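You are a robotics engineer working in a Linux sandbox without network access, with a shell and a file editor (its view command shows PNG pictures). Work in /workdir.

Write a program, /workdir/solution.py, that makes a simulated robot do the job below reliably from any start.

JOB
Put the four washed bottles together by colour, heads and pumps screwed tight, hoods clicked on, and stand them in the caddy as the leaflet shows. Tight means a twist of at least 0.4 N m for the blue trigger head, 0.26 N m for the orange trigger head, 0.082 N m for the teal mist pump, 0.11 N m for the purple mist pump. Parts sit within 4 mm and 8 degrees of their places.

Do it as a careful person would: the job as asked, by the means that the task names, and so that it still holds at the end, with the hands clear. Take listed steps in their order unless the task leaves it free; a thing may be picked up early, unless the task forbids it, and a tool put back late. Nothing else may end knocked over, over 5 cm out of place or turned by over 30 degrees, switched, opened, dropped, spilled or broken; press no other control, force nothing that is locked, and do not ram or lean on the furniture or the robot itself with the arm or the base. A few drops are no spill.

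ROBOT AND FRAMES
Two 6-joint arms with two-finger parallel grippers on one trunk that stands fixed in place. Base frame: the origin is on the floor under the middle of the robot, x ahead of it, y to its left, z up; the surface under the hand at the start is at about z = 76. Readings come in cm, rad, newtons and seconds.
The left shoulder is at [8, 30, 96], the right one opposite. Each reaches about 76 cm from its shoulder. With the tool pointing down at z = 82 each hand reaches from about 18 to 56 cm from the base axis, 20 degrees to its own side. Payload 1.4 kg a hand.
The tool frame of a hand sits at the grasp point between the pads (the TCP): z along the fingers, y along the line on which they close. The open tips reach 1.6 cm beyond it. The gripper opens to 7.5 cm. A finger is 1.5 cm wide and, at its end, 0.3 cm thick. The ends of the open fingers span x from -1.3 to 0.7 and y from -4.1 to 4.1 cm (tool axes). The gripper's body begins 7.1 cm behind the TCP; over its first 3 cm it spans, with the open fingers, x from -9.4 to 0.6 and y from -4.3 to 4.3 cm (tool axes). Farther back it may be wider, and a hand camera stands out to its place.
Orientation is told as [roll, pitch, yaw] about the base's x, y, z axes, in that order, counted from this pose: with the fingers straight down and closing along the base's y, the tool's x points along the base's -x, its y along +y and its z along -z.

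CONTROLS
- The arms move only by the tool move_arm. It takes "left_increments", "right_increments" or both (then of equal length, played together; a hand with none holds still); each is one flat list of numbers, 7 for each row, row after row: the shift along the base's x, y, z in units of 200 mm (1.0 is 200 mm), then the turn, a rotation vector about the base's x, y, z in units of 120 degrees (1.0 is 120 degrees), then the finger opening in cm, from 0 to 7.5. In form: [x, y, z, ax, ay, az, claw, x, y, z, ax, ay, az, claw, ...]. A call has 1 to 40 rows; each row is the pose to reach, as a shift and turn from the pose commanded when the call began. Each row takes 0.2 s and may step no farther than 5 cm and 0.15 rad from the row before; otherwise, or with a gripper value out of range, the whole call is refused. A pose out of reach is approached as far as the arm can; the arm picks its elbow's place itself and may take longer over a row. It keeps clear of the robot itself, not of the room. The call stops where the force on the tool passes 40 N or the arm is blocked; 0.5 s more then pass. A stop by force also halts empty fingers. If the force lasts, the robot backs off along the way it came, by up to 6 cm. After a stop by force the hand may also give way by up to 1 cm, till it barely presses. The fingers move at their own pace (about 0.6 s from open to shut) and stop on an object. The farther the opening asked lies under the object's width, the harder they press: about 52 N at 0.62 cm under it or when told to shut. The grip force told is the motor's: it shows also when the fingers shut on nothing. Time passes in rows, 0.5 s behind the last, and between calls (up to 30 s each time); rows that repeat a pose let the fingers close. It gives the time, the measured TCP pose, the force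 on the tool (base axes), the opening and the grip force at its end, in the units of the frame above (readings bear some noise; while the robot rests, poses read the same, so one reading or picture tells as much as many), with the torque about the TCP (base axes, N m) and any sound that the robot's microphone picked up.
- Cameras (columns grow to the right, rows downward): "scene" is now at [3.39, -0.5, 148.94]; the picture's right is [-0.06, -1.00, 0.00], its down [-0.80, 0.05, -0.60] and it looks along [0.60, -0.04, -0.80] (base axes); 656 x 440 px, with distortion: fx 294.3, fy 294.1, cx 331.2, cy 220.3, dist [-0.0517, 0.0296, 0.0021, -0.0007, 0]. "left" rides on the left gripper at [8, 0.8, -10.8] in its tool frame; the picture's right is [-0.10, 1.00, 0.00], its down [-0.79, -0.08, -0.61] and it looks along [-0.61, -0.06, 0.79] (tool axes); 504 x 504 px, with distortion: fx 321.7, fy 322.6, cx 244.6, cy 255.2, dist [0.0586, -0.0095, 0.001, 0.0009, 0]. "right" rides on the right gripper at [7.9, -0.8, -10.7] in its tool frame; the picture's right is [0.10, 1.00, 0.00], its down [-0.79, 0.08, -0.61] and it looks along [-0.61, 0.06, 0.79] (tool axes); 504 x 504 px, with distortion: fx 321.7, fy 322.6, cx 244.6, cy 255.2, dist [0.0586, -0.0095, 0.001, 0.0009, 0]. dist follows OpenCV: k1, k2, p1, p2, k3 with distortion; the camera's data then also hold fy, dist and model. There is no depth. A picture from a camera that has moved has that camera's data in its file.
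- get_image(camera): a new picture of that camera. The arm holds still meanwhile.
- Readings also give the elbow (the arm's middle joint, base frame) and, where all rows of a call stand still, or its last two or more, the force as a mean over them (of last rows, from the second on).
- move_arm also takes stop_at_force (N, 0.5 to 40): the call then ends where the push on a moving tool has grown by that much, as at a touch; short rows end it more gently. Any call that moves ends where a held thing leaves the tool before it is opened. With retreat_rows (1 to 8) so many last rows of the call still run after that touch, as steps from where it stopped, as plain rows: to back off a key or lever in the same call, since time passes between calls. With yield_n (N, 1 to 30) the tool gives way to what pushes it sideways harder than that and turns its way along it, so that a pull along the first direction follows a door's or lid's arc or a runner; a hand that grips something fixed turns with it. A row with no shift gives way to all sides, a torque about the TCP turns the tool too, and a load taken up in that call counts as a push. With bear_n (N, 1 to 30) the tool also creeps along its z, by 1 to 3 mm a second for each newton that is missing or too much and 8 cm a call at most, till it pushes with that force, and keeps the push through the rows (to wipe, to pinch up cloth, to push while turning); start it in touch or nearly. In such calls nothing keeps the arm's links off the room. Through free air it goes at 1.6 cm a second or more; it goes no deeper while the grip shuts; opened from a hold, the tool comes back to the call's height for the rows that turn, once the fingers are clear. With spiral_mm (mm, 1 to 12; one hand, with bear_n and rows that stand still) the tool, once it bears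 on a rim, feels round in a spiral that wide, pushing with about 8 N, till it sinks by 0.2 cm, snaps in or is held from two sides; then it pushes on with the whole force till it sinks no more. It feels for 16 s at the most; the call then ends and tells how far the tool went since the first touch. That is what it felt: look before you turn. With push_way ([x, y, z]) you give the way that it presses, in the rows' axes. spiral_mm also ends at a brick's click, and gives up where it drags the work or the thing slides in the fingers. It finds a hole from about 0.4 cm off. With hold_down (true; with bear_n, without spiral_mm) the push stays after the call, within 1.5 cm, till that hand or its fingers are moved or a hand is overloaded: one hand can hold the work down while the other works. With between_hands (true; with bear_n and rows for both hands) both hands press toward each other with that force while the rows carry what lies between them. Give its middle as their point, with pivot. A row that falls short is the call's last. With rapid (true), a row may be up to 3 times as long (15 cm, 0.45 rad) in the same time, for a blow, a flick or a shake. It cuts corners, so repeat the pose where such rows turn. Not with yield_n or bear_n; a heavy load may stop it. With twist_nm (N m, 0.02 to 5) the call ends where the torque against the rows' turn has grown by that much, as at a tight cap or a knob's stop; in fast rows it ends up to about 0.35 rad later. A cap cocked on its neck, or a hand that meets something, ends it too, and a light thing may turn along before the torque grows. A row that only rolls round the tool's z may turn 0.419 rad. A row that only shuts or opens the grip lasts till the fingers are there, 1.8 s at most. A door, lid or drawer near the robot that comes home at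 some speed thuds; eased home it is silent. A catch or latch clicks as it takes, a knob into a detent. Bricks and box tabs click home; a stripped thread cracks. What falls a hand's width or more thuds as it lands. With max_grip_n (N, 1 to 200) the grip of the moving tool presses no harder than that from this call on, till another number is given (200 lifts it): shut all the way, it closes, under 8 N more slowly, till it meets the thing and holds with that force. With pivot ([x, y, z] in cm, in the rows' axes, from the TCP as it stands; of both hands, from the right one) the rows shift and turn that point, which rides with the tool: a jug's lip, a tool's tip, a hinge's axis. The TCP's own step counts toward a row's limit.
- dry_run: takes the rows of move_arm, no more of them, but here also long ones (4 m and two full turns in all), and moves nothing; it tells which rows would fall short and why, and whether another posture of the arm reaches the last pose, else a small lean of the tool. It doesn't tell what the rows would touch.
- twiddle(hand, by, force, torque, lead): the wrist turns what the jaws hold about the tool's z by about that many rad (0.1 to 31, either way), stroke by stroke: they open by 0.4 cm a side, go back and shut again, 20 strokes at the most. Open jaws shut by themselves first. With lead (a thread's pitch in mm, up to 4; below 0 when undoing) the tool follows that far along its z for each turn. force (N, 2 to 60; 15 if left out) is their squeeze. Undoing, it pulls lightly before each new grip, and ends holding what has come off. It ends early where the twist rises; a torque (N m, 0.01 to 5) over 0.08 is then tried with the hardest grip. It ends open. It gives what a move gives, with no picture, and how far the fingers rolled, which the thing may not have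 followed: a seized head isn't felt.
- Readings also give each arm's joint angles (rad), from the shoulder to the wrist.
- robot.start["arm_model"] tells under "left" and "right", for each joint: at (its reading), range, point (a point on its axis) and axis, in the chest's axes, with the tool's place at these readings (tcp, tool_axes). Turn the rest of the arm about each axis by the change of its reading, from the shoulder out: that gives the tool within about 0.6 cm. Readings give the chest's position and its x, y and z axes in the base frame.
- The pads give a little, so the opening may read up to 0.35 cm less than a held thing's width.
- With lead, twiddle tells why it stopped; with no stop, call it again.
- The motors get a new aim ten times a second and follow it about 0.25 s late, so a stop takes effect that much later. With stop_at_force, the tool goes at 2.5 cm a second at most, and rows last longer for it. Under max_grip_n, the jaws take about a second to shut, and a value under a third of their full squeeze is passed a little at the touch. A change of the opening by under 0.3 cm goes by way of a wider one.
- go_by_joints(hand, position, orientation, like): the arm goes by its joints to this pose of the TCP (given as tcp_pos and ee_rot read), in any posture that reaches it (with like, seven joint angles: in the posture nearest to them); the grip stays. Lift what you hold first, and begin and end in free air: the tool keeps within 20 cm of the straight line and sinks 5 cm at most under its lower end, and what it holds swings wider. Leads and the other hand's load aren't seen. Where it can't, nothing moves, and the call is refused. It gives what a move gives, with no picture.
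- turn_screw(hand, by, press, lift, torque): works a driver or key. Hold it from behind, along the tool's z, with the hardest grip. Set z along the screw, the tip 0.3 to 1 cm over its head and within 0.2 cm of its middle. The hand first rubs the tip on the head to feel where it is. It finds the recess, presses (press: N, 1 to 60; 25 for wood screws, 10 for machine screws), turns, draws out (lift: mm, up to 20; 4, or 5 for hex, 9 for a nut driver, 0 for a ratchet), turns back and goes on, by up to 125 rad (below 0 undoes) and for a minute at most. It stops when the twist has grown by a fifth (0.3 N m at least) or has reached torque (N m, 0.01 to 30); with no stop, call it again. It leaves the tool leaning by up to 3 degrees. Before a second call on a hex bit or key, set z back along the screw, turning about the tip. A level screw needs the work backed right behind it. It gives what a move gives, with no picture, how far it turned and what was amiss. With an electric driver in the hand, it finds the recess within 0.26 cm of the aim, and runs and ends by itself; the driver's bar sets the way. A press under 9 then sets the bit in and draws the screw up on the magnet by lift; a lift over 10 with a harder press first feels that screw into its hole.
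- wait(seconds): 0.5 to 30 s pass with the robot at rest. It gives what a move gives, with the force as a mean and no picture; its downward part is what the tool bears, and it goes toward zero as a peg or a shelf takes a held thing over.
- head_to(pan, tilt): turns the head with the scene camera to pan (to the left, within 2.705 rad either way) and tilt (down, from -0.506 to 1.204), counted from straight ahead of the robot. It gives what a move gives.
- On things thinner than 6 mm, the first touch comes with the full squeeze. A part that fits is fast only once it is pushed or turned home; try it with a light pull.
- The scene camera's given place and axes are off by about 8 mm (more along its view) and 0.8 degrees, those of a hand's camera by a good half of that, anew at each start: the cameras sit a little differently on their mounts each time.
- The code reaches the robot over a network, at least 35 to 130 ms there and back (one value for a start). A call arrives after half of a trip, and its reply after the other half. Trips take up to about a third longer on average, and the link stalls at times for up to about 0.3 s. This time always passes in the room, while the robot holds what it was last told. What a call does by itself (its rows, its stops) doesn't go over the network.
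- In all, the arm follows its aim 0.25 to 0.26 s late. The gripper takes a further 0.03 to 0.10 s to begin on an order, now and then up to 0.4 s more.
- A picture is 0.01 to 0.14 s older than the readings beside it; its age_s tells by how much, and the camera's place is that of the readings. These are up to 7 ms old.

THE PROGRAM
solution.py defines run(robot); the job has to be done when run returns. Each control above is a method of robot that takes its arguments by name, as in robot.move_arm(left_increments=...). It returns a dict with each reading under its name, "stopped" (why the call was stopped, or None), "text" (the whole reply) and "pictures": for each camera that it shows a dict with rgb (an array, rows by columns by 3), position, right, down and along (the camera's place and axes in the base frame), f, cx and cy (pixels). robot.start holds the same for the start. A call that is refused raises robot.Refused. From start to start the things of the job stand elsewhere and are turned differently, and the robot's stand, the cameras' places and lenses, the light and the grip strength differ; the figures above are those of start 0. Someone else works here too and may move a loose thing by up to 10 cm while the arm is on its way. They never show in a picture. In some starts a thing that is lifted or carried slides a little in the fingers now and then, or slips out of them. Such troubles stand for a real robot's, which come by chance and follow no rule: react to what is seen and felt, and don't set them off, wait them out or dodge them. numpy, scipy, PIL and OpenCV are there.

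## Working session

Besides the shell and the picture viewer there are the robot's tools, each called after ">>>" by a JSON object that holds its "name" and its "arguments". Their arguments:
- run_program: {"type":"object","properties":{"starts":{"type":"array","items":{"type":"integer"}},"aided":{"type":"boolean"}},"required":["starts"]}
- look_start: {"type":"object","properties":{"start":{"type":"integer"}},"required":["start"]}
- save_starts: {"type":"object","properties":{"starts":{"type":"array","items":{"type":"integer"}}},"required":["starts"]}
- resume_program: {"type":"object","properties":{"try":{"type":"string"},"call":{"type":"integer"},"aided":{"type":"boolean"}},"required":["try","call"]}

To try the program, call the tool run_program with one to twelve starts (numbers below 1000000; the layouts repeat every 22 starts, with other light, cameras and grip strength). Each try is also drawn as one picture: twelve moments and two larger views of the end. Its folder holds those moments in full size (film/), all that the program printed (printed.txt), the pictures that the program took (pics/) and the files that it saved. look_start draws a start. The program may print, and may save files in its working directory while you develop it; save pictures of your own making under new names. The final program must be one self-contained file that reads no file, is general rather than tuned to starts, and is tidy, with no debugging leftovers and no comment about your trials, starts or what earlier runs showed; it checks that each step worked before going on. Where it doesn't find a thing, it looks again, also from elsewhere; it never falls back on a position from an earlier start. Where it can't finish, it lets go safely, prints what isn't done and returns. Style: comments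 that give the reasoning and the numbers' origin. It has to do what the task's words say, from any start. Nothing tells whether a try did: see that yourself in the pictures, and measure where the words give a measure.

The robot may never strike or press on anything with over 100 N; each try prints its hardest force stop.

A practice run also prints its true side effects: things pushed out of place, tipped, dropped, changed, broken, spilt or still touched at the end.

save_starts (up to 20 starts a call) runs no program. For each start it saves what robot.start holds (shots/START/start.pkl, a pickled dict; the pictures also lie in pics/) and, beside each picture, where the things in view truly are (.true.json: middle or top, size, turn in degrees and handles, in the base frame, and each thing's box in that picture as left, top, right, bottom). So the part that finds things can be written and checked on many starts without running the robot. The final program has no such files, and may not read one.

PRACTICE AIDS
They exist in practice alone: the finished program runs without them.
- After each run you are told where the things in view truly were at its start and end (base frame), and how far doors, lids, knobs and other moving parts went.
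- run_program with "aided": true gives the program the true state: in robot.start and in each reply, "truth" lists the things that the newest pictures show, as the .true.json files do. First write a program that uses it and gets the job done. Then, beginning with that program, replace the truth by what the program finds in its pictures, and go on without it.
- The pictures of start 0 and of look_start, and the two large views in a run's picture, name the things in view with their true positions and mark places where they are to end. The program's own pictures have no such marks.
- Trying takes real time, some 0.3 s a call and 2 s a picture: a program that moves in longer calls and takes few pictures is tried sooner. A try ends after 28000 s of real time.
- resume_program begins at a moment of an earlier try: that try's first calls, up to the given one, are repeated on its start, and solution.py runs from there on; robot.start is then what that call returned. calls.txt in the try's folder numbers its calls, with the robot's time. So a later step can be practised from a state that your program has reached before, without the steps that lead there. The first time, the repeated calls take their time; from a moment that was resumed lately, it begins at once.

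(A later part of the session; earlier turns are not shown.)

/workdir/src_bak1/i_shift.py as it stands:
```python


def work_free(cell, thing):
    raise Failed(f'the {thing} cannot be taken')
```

```bash
cd /workdir; cat src/h_hands.py src/i_shift.py
```

```text
# ---------------------------------------------------------------------------------------------
# Taking a thing and setting it down. A picture before each touch and after each grasp puts the
# thing's pose right as that hand sees it, so that what is left of the arm's error cancels.
# ---------------------------------------------------------------------------------------------

def creep(cell, arm, T, force=20):
    """A straight move among things. Joint friction alone reads as up to 15 N."""
    stopped = cell.line(arm, T, stop_at_force=force)
    if stopped:
        raise Failed(f'the {arm.hand} hand met something: {stopped}')


def touch_down(cell, arm, force):
    """Sinks till the hand presses down with that force."""
    cell.move(arm, [[0] * 6] * 4, bear_n=force, push_way=[0, 0, -1])


def approach(cell, arm, thing, where, opening):
    """Brings the fingers to BACK short of the pose that where() gives. It looks from farther off
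    first, in case someone has moved the thing to where the hand is going."""
    park(cell, cell.other(arm))
    hovers = arm.posture(np.array([shifted(backed(where(), back), rise * UP)
                                   for back, rise in ((10, 4), (12, 1), (7, 5), (9, 0), (4, 4), (BACK, 0))]))
    gap = np.min([clearance(arm, hovers, o, surroundings(cell, arm)) for o in (opening, arm.opening)], 0)
    if gap.max() < 0.8:
        cell.jaws(arm, opening)
        gap = clearance(arm, hovers, opening, surroundings(cell, arm))
    travel(cell, arm, hovers[np.argmax(np.where(leeway(hovers) > 0.04, np.minimum(gap, 0.8), -9))])
    cell.jaws(arm, opening)
    see_resting(cell, arm, thing, look(cell, arm))
    travel(cell, arm, arm.posture(backed(where(), BACK)))
    arm.refuge = arm.pose
    see_resting(cell, arm, thing, look(cell, arm))


def come_in(cell, arm, T):
    """The joints' friction is the same all along a straight way, so the hand settles on the way in."""
    cell.line(arm, backed(T, BACK - 1))
    cell.line(arm, backed(T, 2.4))
    cell.settle(arm, backed(T, 2.4))
    creep(cell, arm, T)
    cell.settle(arm, T, 0.12)


def grasp(cell, thing, pick):
    arm = pick.arm
    cell.note('pick', thing, pick)
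    approach(cell, arm, thing, lambda: thing.pose @ pick.tool, pick.opening)
    T = thing.pose @ pick.tool
    if room(arm, T[None], np.array([pick.opening]), np.array([pick.width]), 0, FIXTURES + cell.loose(thing))[0] < 0:
        raise Failed(f'the {thing} lies otherwise than it seemed')
    arm.pick = pick
    come_in(cell, arm, T)
    # Shutting centres the thing between the pads.
    grip = inv(arm.pose) @ thing.pose
    cell.jaws(arm, 0)
    if not -0.45 < arm.opening - pick.width < 0.25:
        thing.missing = True
        raise Failed(f'the fingers missed the {thing}')
    arm.held, arm.grip, arm.refuge = thing, pose((grip - inv(pick.tool))[:3, 3] * [1, 0, 1]) @ inv(pick.tool), None
    arm.locate()


def check_grip(cell, arm):
    """A tube is too thin to show in the fingers' opening, so there the picture decides."""
    thing = arm.held
    if not see_held(cell, arm, look(cell, arm)) and arm.pick.what == 'tube':
        arm.held, thing.missing = None, True
        raise Failed(f'the fingers missed the {thing}')


def take(cell, thing, pick):
    grasp(cell, thing, pick)
    creep(cell, pick.arm, shifted(pick.arm.pose, pick.lift * UP), 25)
    check_grip(cell, pick.arm)


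def let_go(cell, arm):
    thing, arm.held = arm.held, None
    arm.refuge = backed(arm.pose, BACK)
    cell.jaws(arm, arm.pick.opening)
    arm.pick = None
    cell.line(arm, backed(arm.pose, BACK))
    see_resting(cell, arm, thing, look(cell, arm))


def bring(cell, arm, goal, drop, base=None, exactly=False):
    """Takes what is held to drop over the goal, which may be a place on another thing, the base.
    Returns the tool's pose for the goal itself."""
    goal, thing = inv(base.pose) @ goal if base else goal, arm.held
    foot = thing.shape.low[2] * UP  # the point that goes in first

    def place():
        return (base.pose if base else HOME) @ goal
    park(cell, cell.other(arm))
    travel(cell, arm, arm.posture(shifted(place() @ inv(arm.grip), (drop + 0.8) * UP)))
    arm.refuge = arm.pose
    for _ in range(3):
        if exactly:
            seen = sight(cell, arm, base, place() @ inv(arm.grip))
        else:
            view = look(cell, arm)
            seen = see_held(cell, arm, view) or not base
            if base:
                see_resting(cell, arm, base, view)
        if not seen:
            raise Failed(f'the {thing} does not show in the fingers')
        error = at(place(), foot) - at(thing.pose, foot)
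        cell.settle(arm, shifted(place() @ inv(arm.grip), drop * UP), 0.08 if exactly else 0.12, at(arm.grip, foot))
        if norm(error[:2]) < 1 and angle(place()[:3, 2], thing.pose[:3, 2]) < 3 * DEG:
            break
    return place() @ inv(arm.grip)


def put_down(cell, arm, goal):
    T = bring(cell, arm, goal, 3)
    creep(cell, arm, shifted(T, 0.6 * UP))
    cell.settle(arm, shifted(T, 0.5 * UP), 0.15)
    creep(cell, arm, shifted(T, 0.1 * UP))
    touch_down(cell, arm, 3)
    let_go(cell, arm)


def set_aside(cell, arm, goal=None):
    """Sets down what is held: where it serves the goal, else where it rests well, else anyhow."""
    def choices():
        onward = stopovers(cell, arm.held, goal)
        yield onward
        yield stopovers(cell, arm.held, onward if goal else None)
        yield stopovers(cell, arm.held)
        T, _ = on_mat(cell, arm.held, 4000, RNG.uniform([40, -180], [140, 180], (500, 2)))
        yield Goal(T, 3, -12 * abs(T[:, 2, 2]), stopover=True)
    place = next((p for p in (find_place(cell, arm, c) for c in choices()) if p is not None), None)
    if place is None:
        raise Failed(f'no place to set the {arm.held} down')
    put_down(cell, arm, place)


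def advance(cell, thing, goal):
    """The Pick that takes a thing right to the goal. If there is none yet, it moves the thing on by
    one stage and returns None."""
    if cell.holder(thing):
        return set_aside(cell, cell.holder(thing), goal)
    inspect(cell, thing)
    pick, direct = find_route(cell, thing, goal)
    if direct:
        return pick
    if not pick:
        return work_free(cell, thing)
    take(cell, thing, pick)
    put_down(cell, pick.arm, pick.goal)


def fetch(cell, thing, goal):
    """Gets a thing into a hand that can set it at the goal. Returns that arm and the pose to use."""
    for _ in range(16):
        arm = cell.holder(thing)
        place = find_place(cell, arm, goal) if arm else None
        if place is not None:
            return arm, place
        pick = advance(cell, thing, goal)
        if pick:
            take(cell, thing, pick)
    raise Failed(f'no grasp takes the {thing} where it has to go')


def stand(cell, bottle, station):
    put_down(cell, *fetch(cell, bottle, Goal(turned(station), 3)))


def fetch_for(cell, part, bottle, height, drop, **needs):
    """Like fetch, for a part that goes on a bottle at that height. The bottle is first stood at
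    the station that serves this best."""
    def over(poses, merits, count):
        return Goal(turned(poses @ pose(height * UP), count), drop, np.repeat(merits, count), **needs)
    for _ in range(20):
        poses, merits, stays = stations(cell, bottle)
        arm = cell.holder(part)
        place = find_place(cell, arm, over(poses[:1], 0, 48)) if arm and stays else None
        if place is not None:
            return arm, place
        if cell.holder(bottle) or (arm and not stays):
            stand(cell, bottle, poses[np.argmax(merits - 0.08 * norm(poses[:, :3, 3] - part.middle, axis=1))])
            continue
        pick = advance(cell, part, over(poses, merits, 24))
        if pick:
            best = norm(poses[:, :2, 3] - pick.goal[:2, 3], axis=1).argmin()
            take(cell, part, pick) if stays and best == 0 else stand(cell, bottle, poses[best])
    raise Failed(f'no grasp takes the {part} to its bottle')


# ---------------------------------------------------------------------------------------------
# Getting a thing out from under a rack or out of a corner. If the fingers can get hold of it, a
# random tree finds a way out for both. If not, shut fingertips push it toward where they can;
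# a push is foreseen only roughly, so the robot looks and plans anew after each.
# ---------------------------------------------------------------------------------------------

class Field:
    """The distance from some shapes on a grid, for quick tests of very many poses."""

    STEP, REACH = 0.2, 1.8

    def __init__(self, shapes, low, high, floor):
        x, y, z = axes = [np.arange(a, b, self.STEP) for a, b in zip(low, high)]
        self.shapes, self.scale = shapes, pose(self.STEP / 2 - np.array(low))[:3] / self.STEP
        self.values = np.full((len(x), len(y), len(z)), self.REACH, np.float16)
        for along, sheet in zip(x, self.values) if floor else ():
            sheet[:] = np.minimum(z - ground(box([along], y, [0]), 0.2)[:, None], self.REACH)
        for solid, T in ((solid, T) for shape, T in shapes for solid in shape.solids):
            i, j, k = (slice(*np.searchsorted(axis, (c.min() - self.REACH, c.max() + self.REACH)))
                       for axis, c in zip(axes, carry(T, solid.corners).T))
            points = carry(inv(T), box([0], y[j], z[k]))
            for along, sheet in zip(x[i], self.values[i, j, k]):
                sheet[:] = np.minimum(sheet, solid.gap(points + along * T[0, :3]).reshape(sheet.shape))

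    def at(self, T, points, slide=0.0, opening=0.0):
        """The distance of each of a body's points, for each of its poses T. See probes for the rest."""
        rows = self.scale @ T
        rows = np.float32(np.concatenate([rows, rows[..., 1:2] * np.reshape(opening, (-1, 1, 1))], 2))
        columns = np.float32(np.c_[points, np.ones(len(points)), np.zeros(len(points)) + slide].T)
        index = 0
        for axis, size in enumerate(self.values.shape):
            index = index * size + (rows[:, axis] @ columns).clip(0, size - 1).astype(np.int32)
        return np.float32(self.values.ravel()[index])

    def hand(self, arm, T, opening, least, backs=(0,)):
        """The hand's clearance at tool poses T and backed off from them. Once it is under least,
        it is not worked out further."""
        points, slide, margin = probes(arm.hand)
        found, opening = np.full(len(T), 9.0), np.zeros(len(T)) + opening
        for part, back in itertools.product((np.s_[::31], np.s_[::6], np.s_[:]), backs):
            for i in batches(np.flatnonzero(found > least), 1000, len(T)):
                values = self.at(backed(T[i], back), points[part], slide[part, 1], opening[i])
                found[i] = np.minimum(found[i], (values - margin[part]).min(1))
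        return found

    def arm(self, arm, T, opening, least, backs=(0,)):
        """The same for the whole arm, and below zero out of its reach."""
        found, opening = self.hand(arm, T, opening, least, backs), np.zeros(len(T)) + opening
        for back in {backs[0], backs[-1]}:
            for i in batches(np.flatnonzero(found > least), 5000, len(T)):
                q = arm.posture(backed(T[i], back))
                found[i] = np.minimum(found[i], np.where(leeway(q) > 0.07, limb_clearance(arm, q, opening[i], self.shapes), -1))
        return found

    def contact(self, frame, T, points):
        """With this field at frame and a body at poses T: the depth and place of the body's deepest
        point, and the level way out there, which is short on a surface that faces up or down."""
        values = self.at(inv(frame) @ T, points)
        place = at(T, points[values.argmin(1)])
        around = self.at(inv(frame) @ pose(place), 0.3 * np.array([[1, 0, 0], [0, 1, 0], [-1, 0, 0], [0, -1, 0]]))
        return -values.min(1), place, (around[:, :2] - around[:, 2:]) / 0.6

    def shelter(self):
        """A like field of how far a point has to go sideways till it is free to rise."""
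        field, covered = copy.copy(self), np.zeros(self.values.shape[:2], bool)
        field.values = np.zeros_like(self.values)
        for k in reversed(range(self.values.shape[2])):
            covered |= (self.values[..., k] < 0.9) & (k * self.STEP > 2.5)  # the mat itself covers nothing
            field.values[..., k] = cv2.distanceTransform(np.uint8(covered), cv2.DIST_L2, 3) * self.STEP
        return field


WAY_IN = (0, 1.5, 3, BACK)


def find_way_out(field, thing, picks, margin):
    """One of an arm's picks, and tool poses that take it with the thing out into the open; or None."""
    arm, skin, shelter = picks[0].arm, thing.shape.skin(0.5), field.shelter()
    grips, widths = inv(np.array([p.tool for p in picks])), np.array([p.width for p in picks])

    def rooms(T, k):
        return np.c_[field.arm(arm, T, widths[k], 0), field.at(T @ grips[k], skin).min(1)]

    def passes(A, B, k):
        """Which straight moves keep the margin, or at least gain on what they start with."""
        steps, good, before = step_between(A, B, A[:, :3, 3]), np.ones(len(A), bool), rooms(A, k)
        lengths = norm(steps[:, :3], axis=1) + 10 * norm(steps[:, 3:], axis=1)
        for part in np.linspace(1, 0, int(lengths.max() / 0.6) + 2)[:-1]:
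            i = np.flatnonzero(good)
            need = np.minimum(margin, before[i] + 0.1 * (part * lengths[i, None] - 1))
            good[i] = (rooms(nudged(A[i], part * steps[i], A[i, :3, 3]), k[i]) >= need).all(1)
        return good

    def still_in(T, k):
        depths = np.c_[shelter.at(T @ grips[k], skin), shelter.at(T, probes(arm.hand)[0][::4])]
        return depths.max(1) + 8 * depths.mean(1) + np.maximum(0.9 - rooms(T, k), 0).sum(1)

    T, k, parent = thing.pose @ inv(grips), np.arange(len(picks)), np.full(len(picks), -1)
    handicap = 0.5 * (picks[0].merit - np.array([p.merit for p in picks]))
    costs = still_in(T, k) + handicap
    for _ in range(70):
        # A node that was tried grows dearer, so that the tree also spreads out of dead ends.
        i = np.argsort(costs + RNG.exponential(1, len(costs)))[:40]
        costs[i] += 1
        i = np.repeat(i, 12)
        turns = RNG.normal(size=(len(i), 3)) * RNG.choice([[0, 0, 0], [0, 0, 0], [0, 0, 0.25], [0.12] * 3], len(i))
        shifts = unit(RNG.normal(size=(len(i), 3)) * [1, 1, 0.7]) * RNG.uniform(1, 3.5, (len(i), 1))
        new = nudged(T[i], np.c_[shifts, turns], T[i, :3, 3])
        good = passes(T[i], new, k[i])
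        i, new = i[good], new[good]
        left = still_in(new, k[i])
        T, k, parent, costs = np.r_[T, new], np.r_[k, k[i]], np.r_[parent, i], np.r_[costs, left + handicap[k[i]]]
        if (left == 0).any():
            break
    else:
        return None
    trail = [len(T) - len(new) + np.argmin(handicap[k[i]] + 99 * (left > 0))]
    while parent[trail[0]] >= 0:
        trail.insert(0, parent[trail[0]])
    # Shortcuts: from each pose on to the last one that it reaches straight.
    way, n = [], 0
    while n < len(trail) - 1:
        later = trail[n + 1:]
        n += 1 + np.flatnonzero(passes(T[[trail[n]] * len(later)], T[later], k[later])).max(initial=0)
        way.append(T[trail[n]])
    return picks[k[trail[0]]], way


def draw_out(cell, thing, pick, way):
    arm, planned = pick.arm, thing.pose @ pick.tool
    grasp(cell, thing, pick)
    # The way is one past the furniture, so it shifts with the hand but does not turn with it.
    trail = [arm.pose]
    for T in way:
        stopped = cell.line(arm, pose(T[:3, 3] - planned[:3, 3] + trail[0][:3, 3],
                                      T[:3, :3] @ planned[:3, :3].T @ trail[0][:3, :3]), 0.25, stop_at_force=20)
        if stopped:
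            for back in reversed(trail):
                cell.line(arm, back, 0.25, stop_at_force=25)
            let_go(cell, arm)
            raise Failed(f'the {thing} is caught on something')
        trail.append(arm.pose)
    check_grip(cell, arm)


def fingertip_poses(field, arm, spot):
    """Tool poses with the shut fingertips low round a spot, to which the hand can come in, and
    their merits. Tight places are found by varying the poses that fit near by."""
    count = 30000
    tips = spot + RNG.normal(0, 7, (count, 3))
    tips[:, 2] = ground(tips) + RNG.uniform(0.45, 2.8, count)
    around, tilt, roll = RNG.uniform(0, [2 * np.pi, 65 * DEG, 2 * np.pi], (count, 3)).T
    T = pose(tips) @ spin(2, around) @ spin(1, tilt) @ spin(2, roll) @ TOOL_DOWN
    for _ in range(5):
        tips = T[:, :3, 3] - ground(T[:, :3, 3])[:, None] * UP
        T, tips = backed(T[tips[:, 2] < 2.8], FINGERTIP), tips[tips[:, 2] < 2.8]
        gap = field.arm(arm, T, 0, 0.3, WAY_IN)
        merits = comfort(arm, T, leeway(arm.posture(T)), gap - 0.2)
        best = np.argsort(-merits - 99 * (gap > 0.3))[:np.sum(gap > 0.3)]
        # One for each small cell and side that the fingers come from.
        cells = np.c_[tips[best] // [1, 1, 0.8], T[best, :2, 2] > 0]
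        best = best[np.unique(cells, axis=0, return_index=True)[1]]
        found, T = (T[best], merits[best]), backed(T[best], -FINGERTIP)
        if len(T):
            again = T[np.argsort(norm(T[:, :3, 3] - spot, axis=1) * RNG.random(len(T)))[np.arange(count) % min(len(T), 2000)]]
            T = np.r_[T, nudged(again, RNG.normal(size=(count, 6)) * [0.8, 0.8, 0.4, 0.12, 0.12, 0.2], again[:, :3, 3])]
    return found


def give_way(shape, T, depth, place, normal, stroke, friction):
    """Poses of a thing on the mat after a contact has moved it out by depth. It slides as if it
    rested on a ring of 2.5 cm; the contact sticks to the stroke as far as friction allows."""
    radius, middle, normal = 2.5, at(T, shape.centre), unit(normal)
    lever, along = (place - middle)[:, 1::-1] * [-1, 1] / radius, normal[:, ::-1] * [-1, 1]
    sticking = stroke - lever * (np.sum(lever * stroke, 1) / (1 + np.sum(lever ** 2, 1)))[:, None]
    slant = np.sum(sticking * along, 1) / np.maximum(np.sum(sticking * normal, 1), 1e-3)
    force = normal + along * np.clip(slant, -friction, friction)[:, None]
    moment = np.sum(lever * force, 1)
    size = np.clip(depth, 0, 0.5) / np.maximum(1 + moment * np.sum(lever * normal, 1), 0.5)
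    return nudged(T, size[:, None] * np.c_[force, np.zeros((len(T), 3)), moment / radius], middle)


def foresee(field, own, shape, start, arm, tools, ways):
    """Rows of what level strokes from tools along ways may lead to: which stroke, how far it goes,
    how near the hand came to anything, and the pose that a thing at start is then in."""
    points = probes(arm.hand)[0]
    tips, skin, found = points[points[:, 2] > -4][::3], shape.skin(0.7), []
    i, T, gap = np.arange(len(tools)), np.tile(start, (len(tools), 1, 1)), np.full(len(tools), 2.0)
    for step in range(1, 28):
        if not len(i):
            break
        hand = shifted(tools[i], 0.3 * step * ways[i])
        for _ in range(2):
            # A touch counts only if it would still happen with the hand a little higher.
            depth, place, normal = own.contact(T, shifted(hand, 0.3 * UP), tips)
            T = give_way(shape, T, depth, place, -normal, ways[i, :2], 0.5)
            T = give_way(shape, T, *field.contact(HOME, shifted(T, 0.4 * UP), skin), ways[i, :2], 0)
        # It ends where the thing jams, or the fingers would ride up on it.
        going = (own.contact(T, hand, tips)[0] < 0.35) & ((depth < 0) | (norm(normal, axis=1) > 0.6))
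        if step % 3 == 0:
            gap = np.minimum(gap, field.arm(arm, hand, 0, 0.3))
            going &= gap > 0.3
            found += [(k, 0.3 * step, g, A) for k, g, A in zip(i[going], gap[going], T[going])]
        i, T, gap = i[going], T[going], gap[going]
    return found


def find_push(field, thing, arms):
    """The first of the fewest pushes that bring a thing to where it can be grasped: the arm, the
    tool's pose, its stroke and the thing's pose after that. None if no push helps."""
    shape, own = thing.shape, Field([(thing.shape, HOME)], thing.shape.low - 2, thing.shape.high + 2, False)
    grasps = Grasps(shape, thing.pose, 8000)
    grasps.keep((above_bench(thing.pose @ grasps.tool, grasps.opening) > 0.3) & (grasps.opening - grasps.width > 0.8))
    grasps.keep(np.argsort(-grasps.merit - RNG.uniform(0, 4, len(grasps.tool)))[:500])
    grasps.keep(grasps.fits('left', shape, slice(None)) > 0.25)

    def graspable(poses, count):
        k = RNG.integers(len(grasps.tool), size=len(poses) * count)
        tools = np.repeat(poses, count, 0) @ grasps.tool[k]
        return sum(field.arm(arm, tools, grasps.opening[k], 0.25, WAY_IN) > 0.25 for arm in arms).reshape(-1, count).mean(1)

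    def places(poses):
        """x, y and the turn from the present pose, as a point on a circle of 4 cm."""
        return np.c_[at(poses, shape.centre)[:, :2], 4 * (poses @ inv(thing.pose))[:, :2, 0]]

    targets = nudged(thing.pose, RNG.normal(size=(6000, 6)) * [7, 7, 0, 0, 0, 1.5], thing.middle)
    targets = targets[field.at(shifted(targets, 0.4 * UP), shape.skin(1.0)).min(1) > 0]
    targets = targets[graspable(targets, 12) > 0]
    if not len(targets):
        return None
    targets, pools = KDTree(places(targets)), {arm: fingertip_poses(field, arm, thing.middle) for arm in arms}
    queue, seen, count = [(0, 0, 0, thing.pose, None)], set(), itertools.count(1)
    best = targets.query(places(thing.pose[None]))[0][0] - 0.3, None
    for _ in range(60):
        if not queue:
            break
        _, _, spent, start, first = heapq.heappop(queue)
        results = []
        for arm, (tools, merits) in pools.items():
            near = own.hand(arm, inv(start) @ tools, 0, 0.35, WAY_IN)
            i = np.flatnonzero((near > 0.35) & (own.at(inv(start) @ tools, FINGERTIP * UP[None])[:, 0] < 1.7))
            i = i[RNG.integers(len(i), size=1500 if first is None else 500)] if len(i) else i
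            ways = at(spin(2, RNG.uniform(0, 2 * np.pi, len(i))), [1, 0, 0])
            meets = own.at(inv(start) @ shifted(tools[i], 1.5 * ways), FINGERTIP * UP[None])[:, 0] < 0.6
            i, ways = i[meets], ways[meets]
            results += [(spent + 2.5 + 0.05 * far - 0.3 * merits[i[k]] - min(gap, 0.8), (arm, tools[i[k]], far * ways[k], T))
                        for k, far, gap, T in foresee(field, own, shape, start, arm, tools[i], ways)]
        if not results:
            continue
        costs, poses = np.array([r[0] for r in results]), np.array([r[1][3] for r in results])
        left = targets.query(places(poses))[0]
        order = np.argsort(costs + left)
        order = order[np.sort(np.unique(places(poses[order]) // 0.8, axis=0, return_index=True)[1])]
        shares = graspable(poses[order[:80]], 120)
        if shares.max() > 0.02:
            return first or results[order[np.argmax(np.log(shares + 1e-6) - costs[order[:80]])]][1]
        for j in order:
            key = tuple(places(poses[j:j + 1])[0] // 1.5)
            if key not in seen:
                seen.add(key)
                heapq.heappush(queue, (left[j] + costs[j], next(count), costs[j] + 1.5, poses[j], first or results[j][1]))
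                best = min(best, (left[j], first or results[j][1]), key=lambda b: b[0])
    return best[1]


def push(cell, thing, arm, T, stroke, outcome):
    cell.note('text', 'PUSH', thing, arm.hand, T[:3, 3], T[:3, 2], stroke, outcome[:3, 3], outcome[:3, 2])
    approach(cell, arm, thing, lambda: T, 0)
    if room(arm, T[None], np.zeros(1), np.zeros(1), 0, FIXTURES + cell.loose())[0] < 0:
        raise Failed(f'the {thing} lies otherwise than it seemed')
    come_in(cell, arm, T)
    thing.pose, thing.missing, thing.inspected = outcome, True, False
    cell.line(arm, shifted(T, stroke), stop_at_force=15)
    cell.line(arm, T, stop_at_force=20)
    retreat(cell, arm)
    refit(cell, thing, [cell.hand_view(arm)], resting(thing, 0.8, 10), 6, 0.86)
    find_missing(cell)
    if thing.missing:
        raise Failed(f'the {thing} is lost')


def work_free(cell, thing):
    """One move toward freeing a thing that no grasp can lift straight up."""
    if (lift_needed(cell, thing, thing.pose) or 0) > 3:
        raise Failed(f'no grasp reaches the {thing}')
    x, y, _ = thing.middle
    field = Field(FIXTURES + cell.loose(thing), (x - 32, y - 32, BENCH_TOP - 0.5), (x + 32, y + 32, 102), True)
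    choices = []
    for arm in cell.free_arms():
        grasps = Grasps(thing.shape, thing.pose, 100000)
        grasps.keep(field.arm(arm, thing.pose @ grasps.tool, grasps.opening, 0.12, WAY_IN) > 0.12)
        choices += filter(None, [find_picks(arm, thing.shape, thing.pose, 0, standing_by(cell, arm, thing), grasps)[:12]])
    for margin, picks in itertools.product((0.6, 0.25), sorted(choices, key=lambda picks: -picks[0].merit)):
        found = find_way_out(field, thing, picks, margin)
        if found:
            return draw_out(cell, thing, *found)
    found = find_push(field, thing, cell.free_arms())
    if not found:
        raise Failed(f'neither a grasp nor a push frees the {thing}')
    push(cell, thing, *found)
```

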